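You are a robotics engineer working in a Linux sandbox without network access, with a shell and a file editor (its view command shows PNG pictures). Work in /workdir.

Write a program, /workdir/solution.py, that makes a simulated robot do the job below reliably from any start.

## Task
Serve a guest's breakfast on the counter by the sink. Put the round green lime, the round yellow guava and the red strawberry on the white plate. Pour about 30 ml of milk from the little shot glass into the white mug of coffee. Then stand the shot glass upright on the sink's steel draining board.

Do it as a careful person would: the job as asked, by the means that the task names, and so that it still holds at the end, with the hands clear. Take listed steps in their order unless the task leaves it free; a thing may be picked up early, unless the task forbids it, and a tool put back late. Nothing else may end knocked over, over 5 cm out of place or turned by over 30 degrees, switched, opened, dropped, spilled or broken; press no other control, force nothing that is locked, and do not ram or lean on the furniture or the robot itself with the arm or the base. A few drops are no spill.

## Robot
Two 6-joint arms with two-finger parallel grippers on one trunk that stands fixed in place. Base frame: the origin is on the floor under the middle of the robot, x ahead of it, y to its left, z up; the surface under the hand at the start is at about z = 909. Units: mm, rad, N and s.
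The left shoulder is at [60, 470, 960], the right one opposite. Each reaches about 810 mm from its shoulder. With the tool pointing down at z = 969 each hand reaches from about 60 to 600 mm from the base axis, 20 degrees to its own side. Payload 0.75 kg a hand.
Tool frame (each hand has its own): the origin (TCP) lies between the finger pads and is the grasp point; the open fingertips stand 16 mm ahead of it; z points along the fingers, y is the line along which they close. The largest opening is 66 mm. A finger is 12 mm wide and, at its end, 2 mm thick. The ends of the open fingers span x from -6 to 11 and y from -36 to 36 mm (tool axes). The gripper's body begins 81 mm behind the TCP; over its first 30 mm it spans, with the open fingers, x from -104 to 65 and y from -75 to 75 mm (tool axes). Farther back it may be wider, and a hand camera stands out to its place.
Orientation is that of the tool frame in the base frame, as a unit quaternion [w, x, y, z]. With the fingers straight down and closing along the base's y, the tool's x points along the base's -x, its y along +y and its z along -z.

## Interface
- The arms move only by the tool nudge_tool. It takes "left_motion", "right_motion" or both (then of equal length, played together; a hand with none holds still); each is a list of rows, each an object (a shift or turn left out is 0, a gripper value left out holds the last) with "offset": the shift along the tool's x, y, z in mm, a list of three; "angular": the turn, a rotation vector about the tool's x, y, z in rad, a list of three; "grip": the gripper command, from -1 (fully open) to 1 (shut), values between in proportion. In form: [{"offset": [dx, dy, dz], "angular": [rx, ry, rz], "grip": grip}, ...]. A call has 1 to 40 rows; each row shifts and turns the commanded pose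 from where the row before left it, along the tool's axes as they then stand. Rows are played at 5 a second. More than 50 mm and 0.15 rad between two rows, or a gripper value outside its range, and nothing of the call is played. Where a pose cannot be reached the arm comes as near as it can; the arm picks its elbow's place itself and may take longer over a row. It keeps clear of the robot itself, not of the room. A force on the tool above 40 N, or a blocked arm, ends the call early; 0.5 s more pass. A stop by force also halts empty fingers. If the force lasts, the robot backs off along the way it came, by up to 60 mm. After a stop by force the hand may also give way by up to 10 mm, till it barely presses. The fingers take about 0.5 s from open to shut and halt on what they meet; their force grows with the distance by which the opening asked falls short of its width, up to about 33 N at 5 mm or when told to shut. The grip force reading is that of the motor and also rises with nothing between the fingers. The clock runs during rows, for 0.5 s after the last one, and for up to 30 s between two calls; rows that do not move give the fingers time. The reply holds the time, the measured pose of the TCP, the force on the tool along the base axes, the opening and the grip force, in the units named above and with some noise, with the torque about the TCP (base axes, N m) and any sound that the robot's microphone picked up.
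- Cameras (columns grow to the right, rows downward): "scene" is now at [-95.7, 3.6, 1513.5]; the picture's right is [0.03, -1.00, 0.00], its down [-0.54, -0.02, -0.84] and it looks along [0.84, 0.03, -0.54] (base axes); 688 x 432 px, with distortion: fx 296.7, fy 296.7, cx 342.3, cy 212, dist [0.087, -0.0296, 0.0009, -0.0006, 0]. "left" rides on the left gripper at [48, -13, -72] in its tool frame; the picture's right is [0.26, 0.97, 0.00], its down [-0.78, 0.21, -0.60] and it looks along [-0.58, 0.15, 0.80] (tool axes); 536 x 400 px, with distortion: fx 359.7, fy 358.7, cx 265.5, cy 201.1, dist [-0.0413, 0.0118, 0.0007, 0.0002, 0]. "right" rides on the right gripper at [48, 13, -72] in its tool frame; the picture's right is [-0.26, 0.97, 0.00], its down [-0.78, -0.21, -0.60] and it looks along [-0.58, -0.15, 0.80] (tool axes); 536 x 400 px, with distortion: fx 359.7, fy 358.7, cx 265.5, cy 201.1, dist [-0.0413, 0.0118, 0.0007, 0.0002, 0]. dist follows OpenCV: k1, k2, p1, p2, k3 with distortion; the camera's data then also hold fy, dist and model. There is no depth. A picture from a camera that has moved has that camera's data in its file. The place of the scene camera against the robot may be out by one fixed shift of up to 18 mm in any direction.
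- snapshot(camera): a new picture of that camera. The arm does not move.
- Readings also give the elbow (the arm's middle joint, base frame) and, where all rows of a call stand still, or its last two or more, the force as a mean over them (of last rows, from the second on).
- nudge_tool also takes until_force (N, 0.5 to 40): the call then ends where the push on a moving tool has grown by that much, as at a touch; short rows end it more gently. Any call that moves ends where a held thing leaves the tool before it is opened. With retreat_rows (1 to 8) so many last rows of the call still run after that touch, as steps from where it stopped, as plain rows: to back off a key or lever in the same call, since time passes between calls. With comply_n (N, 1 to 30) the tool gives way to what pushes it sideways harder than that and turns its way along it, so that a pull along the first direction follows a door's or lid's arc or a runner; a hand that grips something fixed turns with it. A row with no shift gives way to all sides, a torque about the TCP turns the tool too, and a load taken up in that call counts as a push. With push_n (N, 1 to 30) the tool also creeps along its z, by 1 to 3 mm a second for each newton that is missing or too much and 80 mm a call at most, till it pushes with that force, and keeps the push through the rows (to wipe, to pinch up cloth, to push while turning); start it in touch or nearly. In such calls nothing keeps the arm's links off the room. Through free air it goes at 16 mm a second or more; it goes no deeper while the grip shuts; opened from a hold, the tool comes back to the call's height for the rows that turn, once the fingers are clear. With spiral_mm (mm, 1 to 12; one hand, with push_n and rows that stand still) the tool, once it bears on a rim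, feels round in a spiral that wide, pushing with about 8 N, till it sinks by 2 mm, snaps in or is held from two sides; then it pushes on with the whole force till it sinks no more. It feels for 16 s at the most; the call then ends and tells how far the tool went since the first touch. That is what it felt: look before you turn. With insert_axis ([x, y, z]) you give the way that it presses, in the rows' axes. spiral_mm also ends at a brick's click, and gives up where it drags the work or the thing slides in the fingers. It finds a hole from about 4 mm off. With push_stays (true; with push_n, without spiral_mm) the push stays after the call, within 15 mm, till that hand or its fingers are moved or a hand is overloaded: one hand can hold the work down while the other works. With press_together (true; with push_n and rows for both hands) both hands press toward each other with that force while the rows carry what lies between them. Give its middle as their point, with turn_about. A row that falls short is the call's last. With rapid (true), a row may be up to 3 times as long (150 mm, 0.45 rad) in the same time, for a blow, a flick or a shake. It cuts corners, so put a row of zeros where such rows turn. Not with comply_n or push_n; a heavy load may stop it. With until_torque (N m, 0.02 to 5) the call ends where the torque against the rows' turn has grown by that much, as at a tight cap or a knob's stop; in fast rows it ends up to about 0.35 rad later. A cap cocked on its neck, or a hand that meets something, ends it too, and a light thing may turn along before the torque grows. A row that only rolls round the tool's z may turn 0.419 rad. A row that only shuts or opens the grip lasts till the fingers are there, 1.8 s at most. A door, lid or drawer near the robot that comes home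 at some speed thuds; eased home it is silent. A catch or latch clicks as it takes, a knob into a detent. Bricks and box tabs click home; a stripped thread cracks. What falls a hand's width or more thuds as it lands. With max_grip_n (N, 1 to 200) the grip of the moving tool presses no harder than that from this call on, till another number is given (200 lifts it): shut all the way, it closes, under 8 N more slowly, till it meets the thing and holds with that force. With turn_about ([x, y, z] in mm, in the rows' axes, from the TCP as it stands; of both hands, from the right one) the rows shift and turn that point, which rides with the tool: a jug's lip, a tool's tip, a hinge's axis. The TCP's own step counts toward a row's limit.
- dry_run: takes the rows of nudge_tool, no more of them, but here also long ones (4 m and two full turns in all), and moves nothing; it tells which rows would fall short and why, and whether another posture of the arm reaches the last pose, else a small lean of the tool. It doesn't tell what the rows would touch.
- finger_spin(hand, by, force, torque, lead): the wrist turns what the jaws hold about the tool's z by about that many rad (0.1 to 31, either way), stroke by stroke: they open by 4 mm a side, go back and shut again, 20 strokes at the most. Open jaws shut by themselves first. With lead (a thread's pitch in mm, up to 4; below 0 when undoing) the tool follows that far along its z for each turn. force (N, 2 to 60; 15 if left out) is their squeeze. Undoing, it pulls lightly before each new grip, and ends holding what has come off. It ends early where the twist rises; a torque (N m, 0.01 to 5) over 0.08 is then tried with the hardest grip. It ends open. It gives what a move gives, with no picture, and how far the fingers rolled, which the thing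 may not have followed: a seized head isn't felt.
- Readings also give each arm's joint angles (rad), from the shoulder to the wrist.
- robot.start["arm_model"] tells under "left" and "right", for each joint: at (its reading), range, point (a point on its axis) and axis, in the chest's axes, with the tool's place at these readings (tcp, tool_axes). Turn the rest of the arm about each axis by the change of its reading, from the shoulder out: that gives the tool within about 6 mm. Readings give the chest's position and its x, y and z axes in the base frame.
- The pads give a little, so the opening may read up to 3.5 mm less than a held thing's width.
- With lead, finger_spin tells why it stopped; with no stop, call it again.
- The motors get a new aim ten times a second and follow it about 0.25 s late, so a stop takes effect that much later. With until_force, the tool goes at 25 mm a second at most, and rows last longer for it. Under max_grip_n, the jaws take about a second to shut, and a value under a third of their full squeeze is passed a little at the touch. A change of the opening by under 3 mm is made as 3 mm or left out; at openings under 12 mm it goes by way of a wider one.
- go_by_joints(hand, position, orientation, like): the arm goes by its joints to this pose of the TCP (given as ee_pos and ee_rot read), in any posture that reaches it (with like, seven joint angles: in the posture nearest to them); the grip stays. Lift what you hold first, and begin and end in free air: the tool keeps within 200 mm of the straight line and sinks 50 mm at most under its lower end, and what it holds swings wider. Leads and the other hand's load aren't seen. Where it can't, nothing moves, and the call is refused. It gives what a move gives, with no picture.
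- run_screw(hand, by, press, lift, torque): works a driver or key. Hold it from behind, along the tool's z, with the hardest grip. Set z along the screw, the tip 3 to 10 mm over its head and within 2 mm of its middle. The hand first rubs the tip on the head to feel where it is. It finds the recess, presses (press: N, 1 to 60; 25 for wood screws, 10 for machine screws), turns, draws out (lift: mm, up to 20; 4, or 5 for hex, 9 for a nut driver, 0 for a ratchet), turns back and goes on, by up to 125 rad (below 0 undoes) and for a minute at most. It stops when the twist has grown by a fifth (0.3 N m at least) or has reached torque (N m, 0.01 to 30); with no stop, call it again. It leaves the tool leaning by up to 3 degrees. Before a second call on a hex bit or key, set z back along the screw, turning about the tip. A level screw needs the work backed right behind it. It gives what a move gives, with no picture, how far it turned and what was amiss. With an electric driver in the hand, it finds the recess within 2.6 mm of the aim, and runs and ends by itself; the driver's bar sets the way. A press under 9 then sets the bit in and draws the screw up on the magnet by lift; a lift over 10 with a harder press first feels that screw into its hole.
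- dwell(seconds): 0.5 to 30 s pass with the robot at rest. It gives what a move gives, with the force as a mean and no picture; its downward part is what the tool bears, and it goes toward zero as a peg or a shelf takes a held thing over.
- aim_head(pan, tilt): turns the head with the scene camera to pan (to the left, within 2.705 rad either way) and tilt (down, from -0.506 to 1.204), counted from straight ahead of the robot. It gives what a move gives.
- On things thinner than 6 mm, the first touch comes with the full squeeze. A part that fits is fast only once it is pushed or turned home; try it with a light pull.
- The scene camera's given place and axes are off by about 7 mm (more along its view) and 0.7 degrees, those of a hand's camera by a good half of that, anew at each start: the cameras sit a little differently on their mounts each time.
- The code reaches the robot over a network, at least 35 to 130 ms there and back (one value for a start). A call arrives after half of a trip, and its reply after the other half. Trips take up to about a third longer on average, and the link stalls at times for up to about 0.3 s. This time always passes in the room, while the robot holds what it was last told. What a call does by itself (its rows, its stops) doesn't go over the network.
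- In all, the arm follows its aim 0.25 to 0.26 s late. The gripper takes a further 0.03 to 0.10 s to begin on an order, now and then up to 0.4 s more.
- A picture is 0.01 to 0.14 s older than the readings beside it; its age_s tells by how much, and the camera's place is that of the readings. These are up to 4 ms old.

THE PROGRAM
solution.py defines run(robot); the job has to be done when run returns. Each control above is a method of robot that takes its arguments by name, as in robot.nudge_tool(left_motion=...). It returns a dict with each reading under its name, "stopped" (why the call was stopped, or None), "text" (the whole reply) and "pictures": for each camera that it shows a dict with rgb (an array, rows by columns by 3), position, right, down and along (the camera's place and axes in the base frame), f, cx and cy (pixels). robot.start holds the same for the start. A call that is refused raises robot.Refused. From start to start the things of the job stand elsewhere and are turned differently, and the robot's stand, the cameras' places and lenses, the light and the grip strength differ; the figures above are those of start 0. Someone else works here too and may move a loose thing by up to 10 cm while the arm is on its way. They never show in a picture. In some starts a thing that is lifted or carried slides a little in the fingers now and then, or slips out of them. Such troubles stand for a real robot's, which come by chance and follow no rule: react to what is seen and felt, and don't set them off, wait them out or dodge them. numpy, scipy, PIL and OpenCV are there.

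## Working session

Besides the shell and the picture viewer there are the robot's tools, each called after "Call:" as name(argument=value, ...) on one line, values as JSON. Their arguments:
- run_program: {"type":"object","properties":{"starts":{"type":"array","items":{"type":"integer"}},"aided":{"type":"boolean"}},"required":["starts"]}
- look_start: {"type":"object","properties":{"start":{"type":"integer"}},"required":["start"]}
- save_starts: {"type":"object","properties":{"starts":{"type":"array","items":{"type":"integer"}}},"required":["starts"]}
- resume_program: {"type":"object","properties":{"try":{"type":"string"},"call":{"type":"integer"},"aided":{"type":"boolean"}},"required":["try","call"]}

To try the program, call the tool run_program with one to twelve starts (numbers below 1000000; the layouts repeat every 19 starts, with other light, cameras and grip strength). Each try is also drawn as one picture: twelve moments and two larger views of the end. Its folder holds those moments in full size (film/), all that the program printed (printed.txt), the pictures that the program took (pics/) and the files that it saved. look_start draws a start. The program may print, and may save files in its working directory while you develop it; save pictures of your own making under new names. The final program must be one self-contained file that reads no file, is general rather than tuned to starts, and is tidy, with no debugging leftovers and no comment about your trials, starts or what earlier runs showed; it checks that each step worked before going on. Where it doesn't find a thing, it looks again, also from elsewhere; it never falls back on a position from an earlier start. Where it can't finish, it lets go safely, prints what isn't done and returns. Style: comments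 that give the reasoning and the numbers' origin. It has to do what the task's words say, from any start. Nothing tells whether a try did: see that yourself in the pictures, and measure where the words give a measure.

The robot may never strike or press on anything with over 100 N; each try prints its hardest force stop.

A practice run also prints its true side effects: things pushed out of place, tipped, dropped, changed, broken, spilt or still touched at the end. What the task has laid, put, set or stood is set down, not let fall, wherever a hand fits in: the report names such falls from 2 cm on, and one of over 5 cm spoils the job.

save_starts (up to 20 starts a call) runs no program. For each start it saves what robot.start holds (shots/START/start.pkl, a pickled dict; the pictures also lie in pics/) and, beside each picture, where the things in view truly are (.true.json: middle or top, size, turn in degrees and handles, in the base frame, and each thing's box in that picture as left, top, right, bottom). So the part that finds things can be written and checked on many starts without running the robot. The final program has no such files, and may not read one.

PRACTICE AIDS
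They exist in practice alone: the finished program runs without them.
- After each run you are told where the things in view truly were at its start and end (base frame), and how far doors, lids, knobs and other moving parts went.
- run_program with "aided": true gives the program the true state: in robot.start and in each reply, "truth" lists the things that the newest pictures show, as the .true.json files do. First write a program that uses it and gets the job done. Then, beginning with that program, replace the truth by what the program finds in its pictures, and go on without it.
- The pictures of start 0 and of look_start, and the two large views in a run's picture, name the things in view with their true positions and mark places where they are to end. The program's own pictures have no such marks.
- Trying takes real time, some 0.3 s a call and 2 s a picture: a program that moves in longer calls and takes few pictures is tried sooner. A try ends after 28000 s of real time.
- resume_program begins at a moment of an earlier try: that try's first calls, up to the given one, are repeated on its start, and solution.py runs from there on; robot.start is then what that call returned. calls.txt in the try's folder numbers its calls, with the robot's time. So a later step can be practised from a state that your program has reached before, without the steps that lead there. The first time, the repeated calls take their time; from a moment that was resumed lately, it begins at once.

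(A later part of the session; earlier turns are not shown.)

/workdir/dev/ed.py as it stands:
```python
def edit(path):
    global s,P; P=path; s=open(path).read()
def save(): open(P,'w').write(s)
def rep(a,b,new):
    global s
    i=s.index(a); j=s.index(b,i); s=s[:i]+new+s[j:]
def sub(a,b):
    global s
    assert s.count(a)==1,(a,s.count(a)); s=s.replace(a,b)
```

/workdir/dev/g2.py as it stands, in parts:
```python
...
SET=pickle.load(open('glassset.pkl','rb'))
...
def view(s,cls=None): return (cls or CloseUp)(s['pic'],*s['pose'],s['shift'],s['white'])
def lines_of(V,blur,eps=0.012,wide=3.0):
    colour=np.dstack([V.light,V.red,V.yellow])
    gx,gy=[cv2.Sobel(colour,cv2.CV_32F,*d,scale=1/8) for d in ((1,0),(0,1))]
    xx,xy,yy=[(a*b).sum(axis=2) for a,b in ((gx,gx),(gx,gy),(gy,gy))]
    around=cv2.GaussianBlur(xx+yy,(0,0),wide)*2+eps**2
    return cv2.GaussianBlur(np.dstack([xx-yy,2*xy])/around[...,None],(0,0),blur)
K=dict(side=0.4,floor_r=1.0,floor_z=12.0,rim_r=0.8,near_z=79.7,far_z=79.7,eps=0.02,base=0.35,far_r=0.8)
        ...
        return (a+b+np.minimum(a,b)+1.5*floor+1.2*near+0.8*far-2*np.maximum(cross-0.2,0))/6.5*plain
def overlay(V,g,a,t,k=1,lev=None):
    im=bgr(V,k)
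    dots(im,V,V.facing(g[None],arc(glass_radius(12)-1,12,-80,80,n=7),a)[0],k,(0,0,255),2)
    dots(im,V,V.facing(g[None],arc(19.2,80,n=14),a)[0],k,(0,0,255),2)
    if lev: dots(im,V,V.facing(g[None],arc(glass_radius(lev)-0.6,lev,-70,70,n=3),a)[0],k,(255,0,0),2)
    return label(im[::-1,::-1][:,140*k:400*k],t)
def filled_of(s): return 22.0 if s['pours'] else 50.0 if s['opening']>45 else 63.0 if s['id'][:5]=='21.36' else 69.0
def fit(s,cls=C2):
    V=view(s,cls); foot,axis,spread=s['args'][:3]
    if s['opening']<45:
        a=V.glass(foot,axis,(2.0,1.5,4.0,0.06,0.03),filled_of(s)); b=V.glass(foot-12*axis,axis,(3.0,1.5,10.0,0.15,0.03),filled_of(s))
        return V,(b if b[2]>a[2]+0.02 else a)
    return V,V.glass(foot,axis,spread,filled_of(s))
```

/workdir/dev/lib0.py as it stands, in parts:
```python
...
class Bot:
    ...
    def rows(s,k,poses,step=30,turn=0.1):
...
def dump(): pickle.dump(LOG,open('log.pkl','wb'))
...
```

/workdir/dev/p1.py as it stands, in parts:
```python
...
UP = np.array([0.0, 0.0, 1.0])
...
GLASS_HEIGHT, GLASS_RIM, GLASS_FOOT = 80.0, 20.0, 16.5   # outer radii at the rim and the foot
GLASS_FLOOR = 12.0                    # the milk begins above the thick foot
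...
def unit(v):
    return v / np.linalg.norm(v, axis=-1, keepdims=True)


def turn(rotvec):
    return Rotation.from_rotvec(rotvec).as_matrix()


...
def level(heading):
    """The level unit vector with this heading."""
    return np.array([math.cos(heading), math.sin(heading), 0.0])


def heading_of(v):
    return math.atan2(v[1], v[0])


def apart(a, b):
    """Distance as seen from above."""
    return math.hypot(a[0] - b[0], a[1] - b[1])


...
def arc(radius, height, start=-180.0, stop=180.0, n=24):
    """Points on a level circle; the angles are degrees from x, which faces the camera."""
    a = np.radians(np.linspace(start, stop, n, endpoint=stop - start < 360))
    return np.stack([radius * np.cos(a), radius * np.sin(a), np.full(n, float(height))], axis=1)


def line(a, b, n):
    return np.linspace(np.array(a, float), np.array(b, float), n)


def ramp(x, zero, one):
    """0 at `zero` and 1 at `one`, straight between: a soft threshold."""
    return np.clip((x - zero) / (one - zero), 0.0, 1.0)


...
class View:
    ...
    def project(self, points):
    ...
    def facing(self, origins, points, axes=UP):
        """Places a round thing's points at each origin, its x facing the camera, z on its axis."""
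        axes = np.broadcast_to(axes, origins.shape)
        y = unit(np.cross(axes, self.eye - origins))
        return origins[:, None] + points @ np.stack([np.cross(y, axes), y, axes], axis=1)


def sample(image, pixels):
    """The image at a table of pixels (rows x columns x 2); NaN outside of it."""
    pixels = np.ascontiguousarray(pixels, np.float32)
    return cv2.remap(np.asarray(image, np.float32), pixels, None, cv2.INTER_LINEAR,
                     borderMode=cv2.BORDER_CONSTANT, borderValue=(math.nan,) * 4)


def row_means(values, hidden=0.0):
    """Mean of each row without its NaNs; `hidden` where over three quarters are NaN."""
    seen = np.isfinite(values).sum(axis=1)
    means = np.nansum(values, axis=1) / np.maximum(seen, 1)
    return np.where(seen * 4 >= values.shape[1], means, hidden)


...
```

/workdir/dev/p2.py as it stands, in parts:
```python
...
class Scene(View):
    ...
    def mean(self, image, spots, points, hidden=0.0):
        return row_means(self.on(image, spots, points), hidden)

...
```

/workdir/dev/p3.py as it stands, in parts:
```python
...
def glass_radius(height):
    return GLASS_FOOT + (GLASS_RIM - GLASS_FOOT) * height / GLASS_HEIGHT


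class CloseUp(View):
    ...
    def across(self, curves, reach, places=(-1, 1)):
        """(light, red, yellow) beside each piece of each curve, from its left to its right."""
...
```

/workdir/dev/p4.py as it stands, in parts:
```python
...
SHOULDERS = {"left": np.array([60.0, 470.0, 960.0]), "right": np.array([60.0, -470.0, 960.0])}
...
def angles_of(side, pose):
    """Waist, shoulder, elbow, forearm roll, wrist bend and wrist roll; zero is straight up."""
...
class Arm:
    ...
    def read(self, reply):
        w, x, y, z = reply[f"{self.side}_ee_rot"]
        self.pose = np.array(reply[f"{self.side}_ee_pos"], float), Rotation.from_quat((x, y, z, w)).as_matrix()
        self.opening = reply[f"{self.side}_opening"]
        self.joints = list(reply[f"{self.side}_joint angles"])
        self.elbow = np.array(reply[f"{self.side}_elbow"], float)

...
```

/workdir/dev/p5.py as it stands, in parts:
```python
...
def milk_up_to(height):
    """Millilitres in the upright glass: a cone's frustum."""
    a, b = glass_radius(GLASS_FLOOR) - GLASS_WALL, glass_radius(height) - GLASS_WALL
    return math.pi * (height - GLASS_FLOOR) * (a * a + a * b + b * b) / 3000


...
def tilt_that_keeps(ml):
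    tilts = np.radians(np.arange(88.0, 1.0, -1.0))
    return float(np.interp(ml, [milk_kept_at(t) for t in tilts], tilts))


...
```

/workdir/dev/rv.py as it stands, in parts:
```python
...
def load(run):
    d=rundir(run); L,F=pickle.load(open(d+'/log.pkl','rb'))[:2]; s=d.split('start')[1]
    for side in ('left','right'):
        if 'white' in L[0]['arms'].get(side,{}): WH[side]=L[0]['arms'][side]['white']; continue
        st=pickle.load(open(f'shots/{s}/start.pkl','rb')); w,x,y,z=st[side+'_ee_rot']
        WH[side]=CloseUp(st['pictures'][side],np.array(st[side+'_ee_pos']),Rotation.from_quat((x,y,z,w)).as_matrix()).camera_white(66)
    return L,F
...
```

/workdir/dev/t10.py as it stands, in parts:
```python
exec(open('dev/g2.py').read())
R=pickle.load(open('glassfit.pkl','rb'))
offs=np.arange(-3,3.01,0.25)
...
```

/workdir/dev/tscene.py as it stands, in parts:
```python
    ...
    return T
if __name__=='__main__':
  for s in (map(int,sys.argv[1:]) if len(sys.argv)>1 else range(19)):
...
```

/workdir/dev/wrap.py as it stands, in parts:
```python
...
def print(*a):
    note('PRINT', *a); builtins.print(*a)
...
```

```bash
cd /workdir && python3 - <<'E'
exec(open('dev/ed.py').read())
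edit('dev/g2.py')
rep("K=dict(","def overlay",'''K=dict(side=0.4,deep=2.0,wide=0.8,floor_z=12.0,rim_r=0.8,near_z=79.6,far_z=79.6,eps=0.02,base=0.35,step=0.5,rimblur=0.4,ends=0.0,prior=0.004,wf=1.5,wn=1.2,wr=0.8,lt=0.3,lr=0.55)
K.update(eval('dict(%s)'%os.environ.get('K','')))
def milk_edge(z,n=17):
    return arc(1,z,-70,70,n)*(glass_radius(z)-K['deep'],glass_radius(z)-K['wide'],1)
def wall(angle,low,high,n,inset=0.0):
    return line(*[arc(glass_radius(z)-inset,z,angle,angle,1)[0] for z in (low,high)],n)
class C2(CloseUp):
    def grain(self,blur):
        key=('g',blur)
        if key not in self.blurred: self.blurred[key]=lines_of(self,blur,K['eps'])*math.hypot(1,blur/1.3)
        return self.blurred[key]
    def along_(self,curves,blur):
        px=self.project(curves); d=np.diff(px,axis=1); d=d[...,0]+1j*d[...,1]; d=d*d/(np.abs(d)**2+1e-9)
        g=sample(self.grain(blur),(px[:,1:]+px[:,:-1])/2)
        return np.clip(-(g[...,0]*d.real+g[...,1]*d.imag),-1,1)
    def along(self,curves,blur): return np.nan_to_num(self.along_(curves,blur),nan=0.4).mean(axis=1)
    def parts(self,feet,axes,reach,filled):
        blur=reach-0.5
        placed=lambda p: self.facing(feet,p,axes)
        graze=math.degrees(math.acos(GLASS_RIM/apart(self.eye,feet[0])))
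        sides=[self.along(placed(wall(a,GLASS_FLOOR,78,16,K['side'])),blur) for a in (graze,-graze)]
        fl=placed(milk_edge(K['floor_z']))
        left,right=self.across(fl,reach)
        floor=np.nan_to_num(self.along_(fl,blur)*((left-right)[...,0]>0),nan=0.4).mean(axis=1)
        near_c=placed(arc(GLASS_RIM-K['rim_r'],K['near_z'],-75,75,21)); far_c=placed(arc(GLASS_RIM-K['rim_r'],K['far_z'],115,245,17))
        def rim(c):
            v=self.along_(c,blur+K['rimblur'])
            if K['step']:
                l,r=self.across(c,2.0,(-2.5,2.5)); v=v*(1-K['step']*ramp(np.linalg.norm(l-r,axis=-1),0.15,0.4))
            return np.nan_to_num(v,nan=0.4).mean(axis=1)
        near,far=rim(near_c),rim(far_c)
        if K['ends']: near=near-K['ends']*sum(np.maximum(np.nan_to_num(self.along_(placed(line((0,s*22,80),(0,s*32,80),5)),2.5)).mean(axis=1),0) for s in (1,-1))/2
        open_=ramp(np.abs(np.sum(unit(near_c[:,10]-self.eye)*axes,axis=1)-np.sum(unit(far_c[:,8]-self.eye)*axes,axis=1))*360,1.0,5.0)
        far=K['base']+open_*(far-K['base'])
        top=max(filled-4,GLASS_FLOOR+8)
        cross=[]; plain=0
        for a in (-40,0,40):
            ln=placed(wall(a,GLASS_FLOOR+4,top,20))
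            cross.append(np.nan_to_num(-self.along_(ln,2.5)).max(axis=1))
            pixels=self.project(ln[:,::3])
            tint=np.hypot(sample(self.red,pixels)-0.04,sample(self.yellow,pixels)-0.08)
            plain=plain+row_means(ramp(tint,0.30,0.15)*ramp(sample(self.light,pixels),-1.8,-1.2),0.95)/3
        return sides[0],sides[1],floor,near,far,plain,np.mean(cross,axis=0)
    def glass_score(self,feet,axes,reach,filled):
        a,b,floor,near,far,plain,cross=self.parts(feet,axes,reach,filled)
        return (a+b+np.minimum(a,b)+K['wf']*floor+K['wn']*near+K['wr']*far-2*np.maximum(cross-0.2,0))/(3+K['wf']+K['wn']+K['wr'])*plain
    def level_scores(self,foot,axis):
        heights=np.arange(GLASS_FLOOR+4,GLASS_HEIGHT-5,0.25)
        best=[]
        for lean in (-0.06,-0.03,0,0.03,0.06):
            arcs=np.array([milk_edge(z,29) for z in heights]); arcs[...,2]+=lean*arcs[...,1]
            arcs=self.facing(foot[None],arcs.reshape(-1,3),axis).reshape(arcs.shape)
            best.append(row_means(self.along_(arcs,1.0)))
        l,r=self.across(arcs,2.0)
        return heights,np.max(best,axis=0)
    def milk_level(self,foot,axis):
        heights,scores=self.level_scores(foot,axis)
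        sharp=scores>max(K['lt'],K['lr']*scores.max())
        if not sharp.any(): return None
        first=int(np.argmax(sharp))
        return float(heights[first+np.argmax(scores[first:first+6])])
''')
save()
E
cat > dev/t9.py <<'E'
exec(open('dev/g2.py').read())
from multiprocessing import Pool
cv2.setNumThreads(1)
NOT={'15.5:22','15.5:33','15.5:44','15.5:64','15.5:75','21.24:75','21.36:112','25.44:126'}
def job(i):
    s=SET[i]; V,r=fit(s); lev=V.milk_level(r[0],r[1])
    return r,lev,[float(p[0]) for p in V.parts(r[0][None],r[1][None],1.5,filled_of(s))]
def ok(s): return s['id'] not in NOT and not (s['id'][:5]=='30.44' and int(s['id'][6:])>30) 
def report(R):
    G=[(r,s) for r,s in zip(R,SET) if ok(s)]
    for held in (0,1):
        l=np.array([r[1] or 0 for r,s in G if not s['pours'] and (s['opening']<45)==held and s['id'][:5]!='21.36']); m=np.median(l)
        print(' held',held,'level %.2f mad %.2f >1.25: %d >3: %d none %d of %d'%(m,np.median(abs(l-m)),(abs(l-m)>1.25).sum(),(abs(l-m)>3).sum(),(l==0).sum(),len(l)))
    dh=[];ds=[];dl=[]
    for (r,s),(r2,s2) in zip(G,G[1:]):
        if s['id'].split(':')[0]!=s2['id'].split(':')[0] or not 0<int(s2['id'].split(':')[1])-int(s['id'].split(':')[1])<12: continue
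        if s['pours']==s2['pours']>0: dl.append(abs((r[1] or 0)-(r2[1] or 0)))
        if max(s['opening'],s2['opening'])<45:
            t=[np.r_[(x[0][0]+45*x[0][1]-y['pose'][0])@y['pose'][1],np.degrees(math.asin(-(x[0][1]@y['pose'][1])[2]))] for x,y in ((r,s),(r2,s2))]; dh.append(abs(t[1]-t[0]))
        elif min(s['opening'],s2['opening'])>45 and apart(r[0][0],r2[0][0])<20: ds.append(np.degrees(np.linalg.norm(r[0][1]-r2[0][1])))
    print(' held steps x y z swing 50/75/90',*np.percentile(dh,[50,75,90],axis=0).round(1),'| standing axis',np.percentile(ds,[50,75,90]).round(1),'| later levels',np.percentile(dl,[50,75,90,97]).round(1))
    print(' fit',np.percentile([r[0][2] for r,s in G],[0,1,5,25,50]).round(2),'false',max(r[0][2] for r,s in zip(R,SET) if s['id'] in NOT).__round__(2))
if __name__=='__main__':
  if 'old' in sys.argv: report([(s['old'],view(s).milk_level(*s['old'][:2])) for s in SET])
  else:
    with Pool(2) as p: R=p.map(job,range(len(SET)))
    pickle.dump(R,open('glassfit.pkl','wb')); report(R)
    print(' parts',np.median([r[2] for r in R],axis=0).round(2))
E
export OMP_NUM_THREADS=1; python3 dev/t9.py old; for k in "step=0" "step=0.5" "step=0,ends=0.6" "step=0.5,rimblur=0"; do echo $k; K=$k python3 dev/t9.py; done
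```

```text
 held 0 level 69.50 mad 0.25 >1.25: 18 >3: 8 none 0 of 113
 held 1 level 70.25 mad 0.50 >1.25: 17 >3: 11 none 0 of 100
 held steps x y z swing 50/75/90 [0.4 0.2 0.4 0.4] [0.9 0.5 1.1 1.7] [2.6 0.7 3.8 3.5] | standing axis [1.3 1.9 3.6] | later levels [ 0.5  1.5  3.  20.4]
 fit [0.41 0.46 0.51 0.56 0.6 ] false 0.41
step=0
 held 0 level 69.00 mad 0.25 >1.25: 6 >3: 4 none 4 of 113
 held 1 level 69.75 mad 0.50 >1.25: 12 >3: 11 none 10 of 100
 held steps x y z swing 50/75/90 [0.3 0.2 0.3 0.4] [0.6 0.3 0.7 1.1] [1.1 0.6 1.5 2.6] | standing axis [1.1 1.7 2.9] | later levels [0.2 0.8 1.2 1.8]
 fit [0.49 0.55 0.61 0.69 0.73] false 0.47
 parts [ 0.86  0.83  0.79  0.63  0.61  1.   -0.01]
step=0.5
 held 0 level 69.25 mad 0.25 >1.25: 5 >3: 3 none 3 of 113
 held 1 level 69.75 mad 0.50 >1.25: 15 >3: 14 none 12 of 100
 held steps x y z swing 50/75/90 [0.3 0.2 0.4 0.4] [0.6 0.4 0.7 1.1] [1.1 0.6 1.5 2.6] | standing axis [1.3 1.9 2.8] | later levels [0.2 0.8 1.2 1.9]
 fit [0.47 0.52 0.57 0.66 0.7 ] false 0.38
 parts [ 0.87  0.84  0.8   0.49  0.47  1.   -0.01]
step=0,ends=0.6
 held 0 level 69.00 mad 0.25 >1.25: 4 >3: 3 none 3 of 113
 held 1 level 69.75 mad 0.50 >1.25: 11 >3: 10 none 9 of 100
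 held steps x y z swing 50/75/90 [0.3 0.2 0.3 0.4] [0.6 0.3 0.7 1.1] [1.1 0.6 1.3 2.6] | standing axis [1.  1.7 3. ] | later levels [0.2 0.8 1.2 1.8]
 fit [0.49 0.56 0.6  0.69 0.73] false 0.41
 parts [ 0.86  0.83  0.8   0.6   0.61  1.   -0.01]
step=0.5,rimblur=0
 held 0 level 69.00 mad 0.50 >1.25: 4 >3: 4 none 4 of 113
 held 1 level 69.75 mad 0.50 >1.25: 14 >3: 13 none 12 of 100
 held steps x y z swing 50/75/90 [0.3 0.2 0.3 0.5] [0.8 0.4 0.7 1.4] [1.  0.6 1.4 2.6] | standing axis [1.3 2.  2.7] | later levels [0.2 0.8 1.5 1.8]
 fit [0.47 0.51 0.57 0.65 0.69] false 0.37
 parts [ 0.86  0.83  0.79  0.46  0.45  1.   -0.01]
```

```bash
cd /workdir && export OMP_NUM_THREADS=1; sed -i 's/step=0.5,rimblur=0.4,ends=0.0/step=0,rimblur=0.4,ends=0.6/' dev/g2.py; python3 dev/t9.py >/dev/null; cat > dev/t11.py <<'E'
exec(open('dev/g2.py').read())
R=pickle.load(open('glassfit.pkl','rb')); last=None
for r,s in zip(R,SET):
    run,c=s['id'].split(':')
    if run!=last: print('\n'+run,end=' '); last=run
    g,a,f=r[0]; tcp,H=s['pose']; m=(g+45*a-tcp)@H-(3,0,8); at=a@H; out=np.cross((0,1,0),at)
    sw=math.degrees(math.asin(-at[2]))-45
    if s['opening']<45: print('H%+.0f%+.0f%+.0f/%+.0f%+.0f'%(m@out,m[1],m@at,sw,math.degrees(at[1])),end='')
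    elif np.linalg.norm(m)<15: print('S%+.0f%+.0f%+.0f/%+.0f%+.0f'%(m@out,m[1],m@at,sw,math.degrees(at[1])),end='')
    else: print('s%+.0f%+.0f'%(sw,math.degrees(at[1])),end='')
    print('=%s'%(r[1] and '%.0f'%r[1] or '-'),end='!%.0f '%(100*f) if f<0.6 else ' ')
E
python3 dev/t11.py
```

```text
12.29 s+2-1=69 s+1-1=68 S-11-3+2/+4-0=70 S-8+0+3/+5-0=70 H-8-1+2/+3-0=70 H-7-0+2/+4-1=70 H-8-0+2/+4-1=70 H-10-1+4/+8+0=49 H-10-1+4/+8+0=49 H-11-1+4/+9+0=35 H-11-0+4/+8+0=34 s+3-0=34 
12.30 s+2+1=69 s+2-0=69 S-10+2+2/+3-0=69 H-13+0+1/+4-1=70 H-14-0+1/+3-1=70 H-14-0+2/+4-1=70 H-13-0+1/+4-1=42 H-14-0+1/+4-1=42 H-14-0+1/+4-1=31 H-14-0+0/+3-1=31 s+2+1=30 
12.31 s+1-2=68 s+1-2=69 S-8-1+4/+2-2=70 H-11-0+3/+3-1=70 H-11+0+3/+3-1=70 H-12+0+3/+3-2=70 H-12+0+3/+3-2=40 H-11+0+3/+4-2=40 H-11+0+3/+4-2=29 H-12+0+3/+3-1=29 s+0-1=28 
12.34 s+4+1=68 s+3+1=68 S-11+1+1/+4-1=70 H-12+0+1/+5-1=70 H-12+0+1/+5-1=71 H-11+0+1/+5-0=71 H-11+1+1/+5-0=40 H-11+0+1/+5-1=40 s+1-2=38 
15.5 s-2+0=69 s+1+0=68 S-6-1+4/-2-1=69 H-8-0+4/+1-0=71 H-8-0+4/+0-0=70 s+1+3=-!30 s+5-1=32!3 s-10+5=-!24 s+15+1=55!7 s-8+2=-!23 
21.24 s-4+7=70!22 s-2+2=69 s+2+2=70 S+2+3+1/-2+1=69 H-2+0+1/-1+1=70 H-2+0+0/-0+1=70 H-2+0+1/-0+1=70 H-2+0+0/-0+1=29 H-0+0-0/-2+0=29 s-2+2=28 
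21.32 s-0+2=68 s-3+1=66 S+2+1-0/-1+1=69 H+2+1-0/-1+1=69 H+2-0-1/-3+0=69 H+1+1-1/+0+1=70 H+2-0-1/-0-1=28 H+2+0-1/+0+0=28 s-1-0=28 
21.33 s+1-0=69 s+1-0=70 S-3+1+0/-1-2=68 H-4+0+0/+3-1=70 H-5+0+1/+3-1=69 H-4+0-0/+0+0=69 H-5-0+1/+4-1=32 H-3-1+0/+0-1=30 s+2-1=31 
21.35 s+1-3=69 s+1-4=69 S+3-4-2/+1-4=70 S-2-5+1/-1-4=70 H-4-0+1/+1-2=71 H-4+0+2/+2-2=- H-5-0+1/+1-2=70 H-6-1+2/+2-2=39 H-6-0+1/+1-2=39 H-6-1+2/+1-2=30 H-3-2+3/+1-0=26 s+3-4=30 
21.36 s+1-5=69 s+1-4=68 S-1-3-1/+2-5=70 H-2-0-1/+2-2=70 H-2-0-1/+2-2=69 H-1-1-1/-0-2=69 s+4-4=-!19 s+1-5=- s+1-5=63 S+2-4-1/+3-5=64 H-0-1-0/+5-6=- H+0-0-0/+5-4=64 H-1-1+0/+6-6=- s-0-5=16 
21.37 s+1+2=69 s+2+2=69 S-3+3+1/+2+1=69 H-4+1+0/+1+2=69 H-5+1-0/+3+1=70 H-5+1+0/+3+1=70 H-5+0+0/+6+0=36 H-4+0+1/+5+1=36 H-3-0+1/+6-1=30 H-5-0+2/+10+0=30 s+6+1=29!58 
25.36 s+3-2=69 s+3-2=69 S-5-2+4/+4-3=- S-1-1-7/+2-4=69 S-2-4-0/+3-3=- H-2+0+4/+4-2=70 H-2+0+4/+4-2=- H+0+0+4/+6-1=70 H+1+0+8/+10-1=35 H+1-0+8/+11-1=34 H+1-0+7/+11-1=34 
25.38 s+1+2=69 s-0+3=68 S-3+4+3/+1+3=69 H-4+1+2/+2+2=70 H-4+1+2/+2+2=70 H-4+1+2/+1+2=70 H-4+1+2/+2+2=33 H-4+1+2/+1+2=32 s-1+4=32 
25.39 s+1+2=69 s+0+3=68 S-5+4+1/+3+3=70 H-6+1+1/+2+1=70 H-5+1+1/+2+1=71 H-6+1+1/+0+2=70 H-6+0+0/+2+2=34 H-6+1+1/+2+2=34 H-6+1+1/+1+2=29 H-5+1+1/+2+1=28 s+1+3=28 
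25.40 s+3-5=70 s+0-5=68 S-5-4+0/+1-5=69 H-7+1+1/+3-2=70 H-8+1+0/+3-2=70 H-8+1+1/+3-2=69 H-8+1+0/+3-2=36 H-8+1+0/+3-2=36 H-8+1+1/+3-2=28 H-8+1+0/+3-2=29 s+2-5=28 
25.41 s-1-5=69 s+0-3=69 S-0-4+2/+1-4=70 H-1+0+3/+2-2=70 H-1+1+3/+2-2=70 H-0+0+3/+1-2=70 H-1+0+4/+2-2=28 H-0-1+3/+1-1=28 s-0-3=28 
25.42 s+3-3=69 s+3-3=69 S-7-3-1/+4-3=70 H-8-0-1/+4-1=70 H-8-0-0/+4-1=69 H-8-0-1/+4-1=70 H-8-0-1/+4-1=40 H-8-0-1/+4-1=40 H-8-0-1/+4-1=28 H-8-1-1/+4-1=29 s+2-4=28!58 
25.43 s-3+1=68 s-1+1=68 S+2+1+2/-0+0=70 H-1+1+1/-3+0=- H-1+1+1/-1+0=70 H-1+1+1/-1-0=70 H-1+1+1/+1-0=33 H-0+1+1/+0-1=32 s-2+1=32 
25.44 s-2-1=69 s-1-1=69 S-2+0+2/-1-1=69 H-2+0+1/+1+0=70 H-3+0-22/-2+1=67!59 H-1-0-24/-2+1=69!59 s-3+1=68 s-1-1=69 s-1-0=69 S-2-1+1/-1-1=69 H-4+0+1/+1+0=70 H-3+0+1/+1+0=70 s+6+0=-!41 
26.36 s+3-2=69 s+3-3=69 S-5-3+4/+4-3=70 S-1-3-6/+2-3=69 S-1-2+1/+3-3=70 H-3+1+2/+5-2=70 H-3+1+2/+4-1=- H-4+1+2/+7-1=- H-4-0+5/+11-1=41 H-5-0+5/+11-1=41 s+1-2=39 s+4-2=39 s+1-3=38 S-6-3+2/+3-3=40 H-7-1+2/+5-1=40 H-6-1+3/+3-0=40 H-6+0+2/+5-1=40 H-5-0+2/+4-1=29 H-5+0+1/+5-1=29 s+1-5=29 
27.37 s+1+2=68 s+1+2=69 S-2+4+1/+2+1=69 H-4+1+2/+3-1=70 H-4+0+1/+3-1=70 H-4+0+2/+3-1=70 H-4+0+2/+6-0=36 H-4+0+3/+6-0=36 H-3+0+3/+7+0=30 H-4-1+2/+9+0=30 s+5-0=28!60 
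28.36 s+4-2=70 s+2-3=69 S-5-1-3/+2-3=69 H-5+1-6/+2-3=- H-5+1-6/+2-3=68 H-5+1-6/+3-3=- s+2-3=69 s+3-2=69 s+3-3=69 S-5-1+4/+3-3=70 H-4-0+5/+4-2=70 H-4-0+6/+4-2=- H-3-0+5/+3-3=70 H-3-1+5/+3-3=35 H-3-1+5/+3-3=35 H-2-1+5/+3-3=31 H-3-1+5/+4-2=31 s+2-4=31 
29.37 s+1+2=69 s+1+2=69 S-2+3+1/+1+1=69 H-5+1+0/+3+1=70 H-4-1-15/+12+3=71 H-9-0-13/+13+3=17 s+12+4=69 s+1+2=68 s+2+2=69 S-3+2+1/+3+1=70 H-7+1-1/+3+1=71 H-6+1-1/+3+1=70 H-7+1-1/+3+1=70 H-7+1-0/+3+2=33 H-7+0-1/+6+0=34 s-1+1=32 
30.44 s-1-2=69 s-1-1=69 S-0-0+4/-1-1=69 H-1+0+4/+2-1=70 H+0-0-23/-2+1=70!55 H-0-1-23/-1+2=69!59 s-7+1=60!53 s-1-1=69 s-2-0=69 S-0+0+3/-1-0=69 H-2+1+3/+1-0=70 H-1-0+3/-1-1=69 H-1-2-34/-4-0=64!41 H-1-2-17/-7-1=24!34 s-0-1=40!35 s-0-0=66!50 s-2-1=66!58 S+9+0+7/-1-1=67 S-1-0+1/-1-1=67!56 H-2+0+2/+1-0=- H-3+0+2/+1-1=68 H-3-1+2/-0-1=67 s+0-1=66 
31.44 s-1-0=68 s-1-1=69 S-1+1-0/-2-1=69 H-3+0+0/-0-0=69 H-3-0-0/+0-1=70 H-3+0+1/-0-0=70 H-3+0+0/+0-1=31 H-2-0-0/+0-1=31 s-1+1=30 
32.36 s+3-2=69 s+3-3=69 S-5-1+2/+3-3=70 S+1-3-2/+3-3=- H+2+1-5/+2-2=68 H+2+1-5/+2-1=70 H+3+1-5/+2-1=69 H+5+1-5/+5-1=31 H+5+0-5/+5-1=31 H+5+1-3/+11-1=30!59 H+4+1-2/+10-1=30 s+4-2=28 s+1-4=28 S-7-1+2/+3-3=29 S-3-4+2/+3-3=29 H-2-1-0/+1-2=28 H-3-1+1/+3-4=29 H-2+0+0/+4-1=29 s-0-5=29 
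32.44 s-2-2=68 s-1-1=69 S+2+0+6/+0-1=70 S-2-0+1/-0-1=70 H-4+1+1/+1+0=70 H-4+1+1/+1-0=70 H-6+1-6/+0+1=69 H-8+0+1/+2-1=34 H-8+0+1/+3-1=33 s-1-0=32 
32.45 s+2-3=69 s+2-4=70 S-3-5+2/+3-4=70 H-4+0+2/+1-2=70!56 H-5+1+3/+3-0=70 H-5+1+3/+3-0=69 H-5+1+2/+3+0=20 H-5+1+2/+3+0=21 s+2-4=20 s-4-3=20 S-5-4+2/+3-4=21 H-5+1+2/+3-3=21 H-5+1+2/+3-3=21 H-5+1+2/+4-3=21 s+2-4=21 
32.46 s+4-4=69 s+3-4=69 S+4-1-6/+3-3=69 H+2+1-6/+5-1=70!53 H+3+1-6/+4-1=69 H+3+1-6/+5-0=70 s+3-3=69 s+2-3=68 S+4-0-10/+3-3=69 H+3+1-9/+2-1=69!53 H+3+1-9/+2-1=69!49 H+4+1-9/+2-1=68 H+4+1-9/+3-1=33 H+3+1-9/+3-1=33!58 H+4+1-10/+3-1=23!59 H+4+1-9/+2-1=22 s+3-0=23!58 
32.47 s+1-0=69 s+2+0=69 S-1-1+1/-2-2=68 H-5+1+1/+3-0=70 H-5+1+1/+3-0=- H-5+0+1/+2-0=70 H-5+0+0/+3-1=34 H-5+0+1/+2+0=34 s-0+0=33 
32.48 s+3-0=69 s+3-0=70 S-5-3+0/+4-0=70 H-7-0-0/+4-0=71 H-6-1+0/+4-0=70 H-7-1+1/+3-1=70 H-9-1+2/+6+1=32 H-8-1+2/+9-0=32 s+2-0=30!56 
```

```bash
cd /workdir && cat > dev/t12.py <<'E'
exec(open('dev/g2.py').read())
R=pickle.load(open('glassfit.pkl','rb'))
runs=sorted({s['id'].split(':')[0] for s in SET}); rows=[]
for run in runs:
    G=[(int(s['id'].split(':')[1])-1,s,r) for s,r in zip(SET,R) if s['id'].split(':')[0]==run]
    L,F=load(run); pours=[i for i,e in enumerate(L) if e['name']=='dwell' and e['kw']['seconds']==0.8]
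    for k,p in enumerate(pours):
        before=[g for g in G if g[0]<p]; held=[]
        while before and before[-1][1]['opening']<45: held.append(before.pop())
        st=before[-3:]; held=[g for g in held if g[1]['pours']==k]
        after=[g for g in G if g[0]>p and g[1]['pours']==k+1 and g[2][1]]
        if not held or not after: continue
        lev=np.median([g[2][1] for g in after]); eff=math.degrees(tilt_that_keeps(milk_up_to(lev)))
        H0=st[-1][1]['pose'][1]; h0=heading_of(H0[:,2]); up=unit(np.mean([g[2][0][1] for g in st],axis=0)); e=UP-up
        ax=unit(np.mean([g[2][0][1]@g[1]['pose'][1] for g in held],axis=0))
        ax2=after[0][2][0][1]@after[0][1]['pose'][1]
        H=L[p]['arms']['left']['pose'][1]; Hg=L[p]['arms']['left']['goal'][1]; h=heading_of(H[:,2])
        tilt=lambda v: math.degrees(math.acos(unit(v)[2]))
        T0=tilt(H@ax); f,sd=e@level(h0),e@np.cross(UP,level(h0))
        def base(f,sd): return tilt(turn(np.cross(UP,f*level(h)+sd*np.cross(UP,level(h))))@H@ax)-T0
        def tool(f,sd): return tilt(H@turn(np.cross(UP,f*level(h0)+sd*np.cross(UP,level(h0)))@H0)@ax)-T0
        a=angles_of('left',L[p]['arms']['left']['pose'])
        rows.append((run,k,eff,T0,base(f,0),base(0,sd),tool(f,0),tool(0,sd),tilt(Hg@ax)-T0,tilt(H@ax2)-T0,L[p+1]['truth'].get('tilt') or np.nan,math.degrees(a[5]),math.degrees(a[3]),apart(L[p]['arms']['left']['pose'][0],SHOULDERS['left'])))
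        print('%-6s %d eff %.1f T0 %.1f d %+.1f| base %+.1f %+.1f tool %+.1f %+.1f | goal %+.1f after %+.1f true %s roll %.0f fore %.0f reach %.0f'%(*rows[-1][:4],eff-T0,*rows[-1][4:]))
pickle.dump(rows,open('tiltrows.pkl','wb'))
E
python3 dev/t12.py
```

```text
12.29  0 eff 62.1 T0 68.7 d -6.6| base -2.6 -0.2 tool +2.6 -0.2 | goal +0.3 after -4.0 true 65 roll 123 fore -2 reach 549
12.29  1 eff 71.5 T0 73.6 d -2.1| base -3.1 -0.1 tool +3.1 -0.1 | goal +0.4 after -0.3 true 74 roll 152 fore -0 reach 551
12.30  0 eff 66.9 T0 68.5 d -1.6| base -1.7 +0.1 tool +1.7 +0.1 | goal +1.0 after -0.2 true 69 roll 122 fore -1 reach 624
12.30  1 eff 73.3 T0 75.6 d -2.3| base -2.0 +0.1 tool +2.0 +0.1 | goal +0.8 after -0.2 true 76 roll 143 fore -1 reach 624
12.31  0 eff 68.2 T0 68.5 d -0.3| base -0.9 +1.2 tool +0.9 +1.1 | goal +0.8 after -0.5 true 71 roll -123 fore 1 reach 648
12.31  1 eff 74.6 T0 73.5 d +1.2| base -1.0 +0.9 tool +1.0 +0.9 | goal +0.5 after -0.1 true 76 roll -137 fore 1 reach 649
12.34  0 eff 68.5 T0 67.6 d +0.9| base -2.6 +0.0 tool +2.6 +0.0 | goal +0.6 after -0.1 true 71 roll -124 fore 1 reach 532
21.24  0 eff 74.6 T0 72.5 d +2.2| base +0.5 +0.9 tool -0.6 +0.8 | goal +0.5 after -0.5 true 77 roll 126 fore -2 reach 588
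21.32  0 eff 75.2 T0 75.2 d +0.0| base +1.5 +0.7 tool -1.6 +0.6 | goal +0.8 after -0.3 true 78 roll 132 fore -2 reach 651
21.33  0 eff 73.5 T0 73.8 d -0.3| base -0.1 -0.3 tool +0.1 -0.3 | goal +0.3 after -1.6 true 75 roll 133 fore -1 reach 589
21.35  0 eff 68.8 T0 73.7 d -4.9| base -0.5 -2.4 tool +0.5 -2.4 | goal +0.4 after -0.6 true 72 roll 127 fore -1 reach 631
21.35  1 eff 73.9 T0 77.5 d -3.6| base -0.5 -1.9 tool +0.5 -1.9 | goal +0.4 after +0.2 true 76 roll 140 fore -1 reach 632
21.37  0 eff 70.5 T0 72.3 d -1.8| base -1.2 +1.0 tool +1.3 +0.9 | goal +0.4 after -2.4 true 73 roll 116 fore 9 reach 620
21.37  1 eff 73.8 T0 72.8 d +0.9| base -1.3 +0.8 tool +1.3 +0.8 | goal +0.4 after +0.2 true 76 roll 125 fore 9 reach 621
25.36  0 eff 71.4 T0 75.5 d -4.1| base -2.8 -1.2 tool +2.8 -1.3 | goal +0.3 after -5.0 true 74 roll 144 fore -1 reach 601
25.36  1 eff 71.8 T0 67.1 d +4.7| base -3.0 -0.4 tool +3.0 -0.5 | goal +0.7 after -0.2 true 68 roll 161 fore 2 reach 604
25.38  0 eff 72.5 T0 74.0 d -1.5| base -0.4 -1.5 tool +0.4 -1.5 | goal +0.5 after -0.3 true 74 roll -143 fore 10 reach 655
25.39  0 eff 71.5 T0 72.9 d -1.4| base -1.0 +1.4 tool +1.1 +1.2 | goal +0.6 after -0.1 true 75 roll 132 fore -2 reach 563
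25.39  1 eff 74.8 T0 75.7 d -0.9| base -1.1 +1.2 tool +1.1 +1.1 | goal +0.4 after +0.2 true 77 roll 139 fore -2 reach 564
25.40  0 eff 70.4 T0 74.3 d -3.9| base -1.4 -2.4 tool +1.4 -2.5 | goal +0.5 after +0.2 true 73 roll 118 fore 9 reach 607
25.40  1 eff 74.8 T0 77.6 d -2.8| base -1.4 -1.9 tool +1.4 -2.0 | goal +0.5 after -0.2 true 77 roll 128 fore 9 reach 609
25.41  0 eff 75.4 T0 71.2 d +4.1| base -0.1 +2.5 tool +0.1 +2.2 | goal +0.6 after +0.3 true 78 roll -131 fore 3 reach 540
25.42  0 eff 68.4 T0 73.3 d -4.9| base -3.0 -1.3 tool +3.0 -1.4 | goal +0.8 after -0.0 true 71 roll 136 fore -1 reach 631
25.42  1 eff 74.9 T0 78.8 d -3.9| base -3.3 -0.6 tool +3.3 -0.7 | goal +0.8 after +0.1 true 78 roll 160 fore -0 reach 633
25.43  0 eff 72.5 T0 73.6 d -1.1| base +1.1 +0.5 tool -1.2 +0.4 | goal +0.1 after -2.0 true 75 roll 125 fore -2 reach 586
26.36  0 eff 68.4 T0 73.1 d -4.7| base -2.8 -1.4 tool +2.7 -1.5 | goal +0.6 after -5.4 true 71 roll 138 fore -2 reach 588
26.36  1 eff 74.5 T0 77.2 d -2.7| base -2.1 -1.3 tool +2.1 -1.4 | goal +0.8 after -0.2 true 77 roll 142 fore -1 reach 586
27.37  0 eff 70.4 T0 72.9 d -2.4| base -1.1 +0.9 tool +1.1 +0.9 | goal +0.6 after -2.8 true 73 roll 116 fore 8 reach 618
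27.37  1 eff 74.1 T0 72.9 d +1.2| base -1.1 +0.7 tool +1.1 +0.7 | goal +0.6 after -1.2 true 76 roll 126 fore 8 reach 619
28.36  0 eff 71.1 T0 74.4 d -3.3| base -2.4 -1.3 tool +2.4 -1.4 | goal +0.6 after +0.9 true 73 roll 136 fore -1 reach 594
28.36  1 eff 73.3 T0 77.3 d -4.0| base -2.5 -1.1 tool +2.4 -1.2 | goal +0.6 after +0.2 true 76 roll 142 fore -1 reach 593
29.37  0 eff 72.1 T0 71.3 d +0.8| base -1.5 +1.1 tool +1.5 +1.0 | goal +0.6 after -0.0 true 74 roll 129 fore -1 reach 618
31.44  0 eff 73.3 T0 73.5 d -0.2| base +0.8 -0.4 tool -0.7 -0.5 | goal +0.8 after -0.1 true 76 roll 112 fore -2 reach 691
32.36  0 eff 73.4 T0 75.6 d -2.2| base -2.6 +1.4 tool +2.7 +1.2 | goal +0.6 after -2.0 true 76 roll -140 fore -0 reach 589
32.36  1 eff 74.6 T0 77.4 d -2.7| base -2.7 +1.3 tool +2.7 +1.3 | goal +0.6 after -5.6 true 76 roll -142 fore -0 reach 588
32.44  0 eff 72.2 T0 73.2 d -1.0| base +0.6 -0.7 tool -0.5 -0.7 | goal +0.7 after -0.2 true 75 roll 109 fore 0 reach 691
32.45  0 eff 79.5 T0 82.7 d -3.2| base -2.2 -1.8 tool +2.2 -2.0 | goal +0.1 after -0.8 true 81 roll 141 fore -1 reach 505
32.46  0 eff 72.3 T0 77.3 d -5.0| base -2.1 -1.4 tool +2.1 -1.4 | goal +0.5 after -0.4 true 75 roll 137 fore 1 reach 659
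32.46  1 eff 78.2 T0 82.6 d -4.4| base -2.1 -1.2 tool +2.1 -1.3 | goal +0.7 after +0.1 true 81 roll 143 fore 2 reach 656
32.47  0 eff 71.8 T0 72.3 d -0.5| base -0.2 +0.1 tool +0.2 +0.1 | goal +0.3 after -0.1 true 75 roll -131 fore 2 reach 596
32.48  0 eff 72.8 T0 75.5 d -2.8| base -3.0 -0.1 tool +3.0 -0.1 | goal +0.9 after -2.3 true 76 roll 140 fore -1 reach 549
```

```bash
cd /workdir && python3 - <<'E'
import pickle,numpy as np
rows=[r for r in pickle.load(open('tiltrows.pkl','rb')) if not (r[0]=='25.36' and r[1]==1) and not (r[0]=='32.36' and r[1]==1)]
A=np.array([r[2:] for r in rows]); k=np.array([r[1] for r in rows]); eff,T0,bf,bs,tf,ts,goal,after,true,roll,fore,reach=A.T
d=eff-T0-goal
for name,X in (('c',[]),('bf bs',[bf,bs]),('bf bs after',[bf,bs,after]),('bf bs after sense',[bf,bs,after,np.sign(roll)]),('+k',[bf,bs,after,np.sign(roll),k]),('bf+bs sense',[bf+bs,np.sign(roll)])):
    M=np.c_[np.ones(len(d)),np.array(X).T] if X else np.ones((len(d),1)); c=np.linalg.lstsq(M,d,rcond=None)[0]; r=d-M@c
    print(name,c.round(2),'rms %.2f max %+.1f %+.1f'%(r.std(),r.min(),r.max()))
r=d-bf-bs; print('plain base: mean %.2f rms %.2f'%(r.mean(),r.std()),np.sort(r).round(1))
r=d-bs; print('half: mean %.2f rms %.2f'%(r.mean(),r.std()),np.sort(r).round(1))
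print('true-eff',np.nanmean(true-eff),np.nanstd(true-eff))
E
```

```text
c [-2.43] rms 2.27 max -4.5 +6.0
bf bs [-1.17  0.74  1.14] rms 1.31 max -3.6 +3.3
bf bs after [-1.01  0.65  1.17  0.35] rms 1.22 max -2.6 +2.9
bf bs after sense [-0.72  0.65  1.04  0.31 -0.53] rms 1.16 max -2.5 +2.2
+k [-0.79  0.7   1.03  0.25 -0.59  0.41] rms 1.15 max -2.5 +2.3
bf+bs sense [-0.63  0.86 -0.68] rms 1.25 max -3.2 +2.4
plain base: mean -0.85 rms 1.35 [-4.1 -2.9 -2.8 -2.8 -2.4 -2.3 -2.  -2.  -1.8 -1.7 -1.6 -1.5 -1.4 -1.4
 -1.4 -1.4 -1.2 -1.2 -1.1 -1.  -0.9 -0.8 -0.7 -0.4 -0.3 -0.3 -0.3 -0.1
 -0.1  0.   0.2  0.5  0.7  0.7  0.8  1.   1.   1.1  2.8]
half: mean -2.20 rms 1.64 [-6.7 -4.4 -4.2 -4.1 -4.1 -4.  -3.9 -3.9 -3.5 -3.4 -3.4 -3.2 -3.2 -3.2
 -2.8 -2.8 -2.6 -2.5 -2.4 -2.3 -2.2 -2.1 -2.  -1.7 -1.4 -1.4 -1.4 -1.1
 -1.  -1.  -0.6 -0.5 -0.4 -0.3 -0.3 -0.2  0.3  0.7  1. ]
true-eff 2.4840257156734937 0.48940017283942855
```

```bash
cd /workdir && cat > dev/t13.py <<'E'
exec(open('dev/t9.py').read().split("if __name__")[0])
R=pickle.load(open('glassfit.pkl','rb'))
from collections import defaultdict
ref=defaultdict(list)
for r,s in zip(R,SET):
    if ok(s) and r[1]: ref[s['id'].split(':')[0],s['pours']].append(r[1])
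out=[]
for r,s in zip(R,SET):
    if not ok(s) or (s['opening']<45 and not s['pours']): continue
    V=view(s,C2); h,sc=V.level_scores(*r[0][:2]); L=np.median(ref[s['id'].split(':')[0],s['pours']])
    at=sc[abs(h-L)<1.8].max(); below=sc[h<L-2.5].max() if (h<L-2.5).any() else 0; above=sc[h>L+2].max()
    out.append((at,below,above,s['id'],L,V.milk_level(*r[0][:2]),h[np.argmax(sc*(h<L-2.5))]))
A=np.array([o[:3] for o in out])
print('at',np.percentile(A[:,0],[0,1,3,5,10,25,50]).round(2),'below',np.percentile(A[:,1],[50,75,90,95,97,99,100]).round(2))
for o in out:
    if o[0]<0.42 or o[1]>0.22 or not o[5] or abs(o[5]-o[4])>1.6: print('%.2f %.2f %.2f'%o[:3],*o[3:])
E
python3 dev/t13.py
```

```text
at [-0.2   0.07  0.27  0.33  0.42  0.53  0.62] below [0.02 0.05 0.09 0.17 0.24 0.42 0.71]
0.36 0.03 0.05 12.29:85 70.0 70.0 16.0
0.85 0.24 0.01 12.34:72 69.625 68.5 67.0
0.34 -0.03 0.26 21.24:84 69.75 69.5 67.25
0.25 0.40 0.28 21.32:84 69.0 66.5 66.25
0.05 0.71 0.18 21.35:135 30.0 25.5 25.5
0.39 0.05 0.16 21.36:88 68.625 68.75 16.0
0.13 0.23 0.17 21.36:116 68.625 None 63.75
0.07 0.50 -0.02 21.36:118 68.625 63.25 63.25
-0.20 0.38 -0.28 21.36:125 68.625 63.5 63.5
0.07 0.43 0.13 21.36:140 68.625 16.0 63.5
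0.33 0.02 0.07 25.36:80 69.25 69.25 19.75
0.28 0.03 -0.17 25.36:87 69.25 None 30.75
0.22 0.03 -0.25 25.36:101 69.25 None 16.0
0.36 -0.01 -0.22 25.38:84 69.625 69.25 67.25
0.39 0.01 0.12 25.42:71 69.375 69.5 16.0
0.41 0.02 0.30 25.43:68 69.5 68.25 66.75
0.31 0.03 -0.17 26.36:15 69.375 69.5 16.0
0.42 0.02 -0.18 26.36:26 69.375 69.5 16.75
0.41 0.03 0.13 28.36:6 69.125 69.75 16.0
0.32 0.04 0.04 28.36:15 69.125 68.75 16.0
0.34 0.03 -0.02 28.36:38 69.125 68.75 22.5
0.34 0.02 -0.20 28.36:47 69.125 69.5 20.0
0.33 0.03 -0.18 32.36:81 69.125 69.5 17.0
0.25 0.03 -0.00 32.36:85 69.125 None 16.0
0.35 0.05 0.25 32.36:109 28.75 30.25 26.0
0.66 0.24 -0.00 32.44:73 69.5 68.5 66.75
0.39 0.01 0.22 32.46:81 68.875 68.75 16.0
0.38 -0.00 0.21 32.46:119 68.875 69.25 66.5
0.87 0.37 0.27 32.48:118 32.0 30.5 29.25
```

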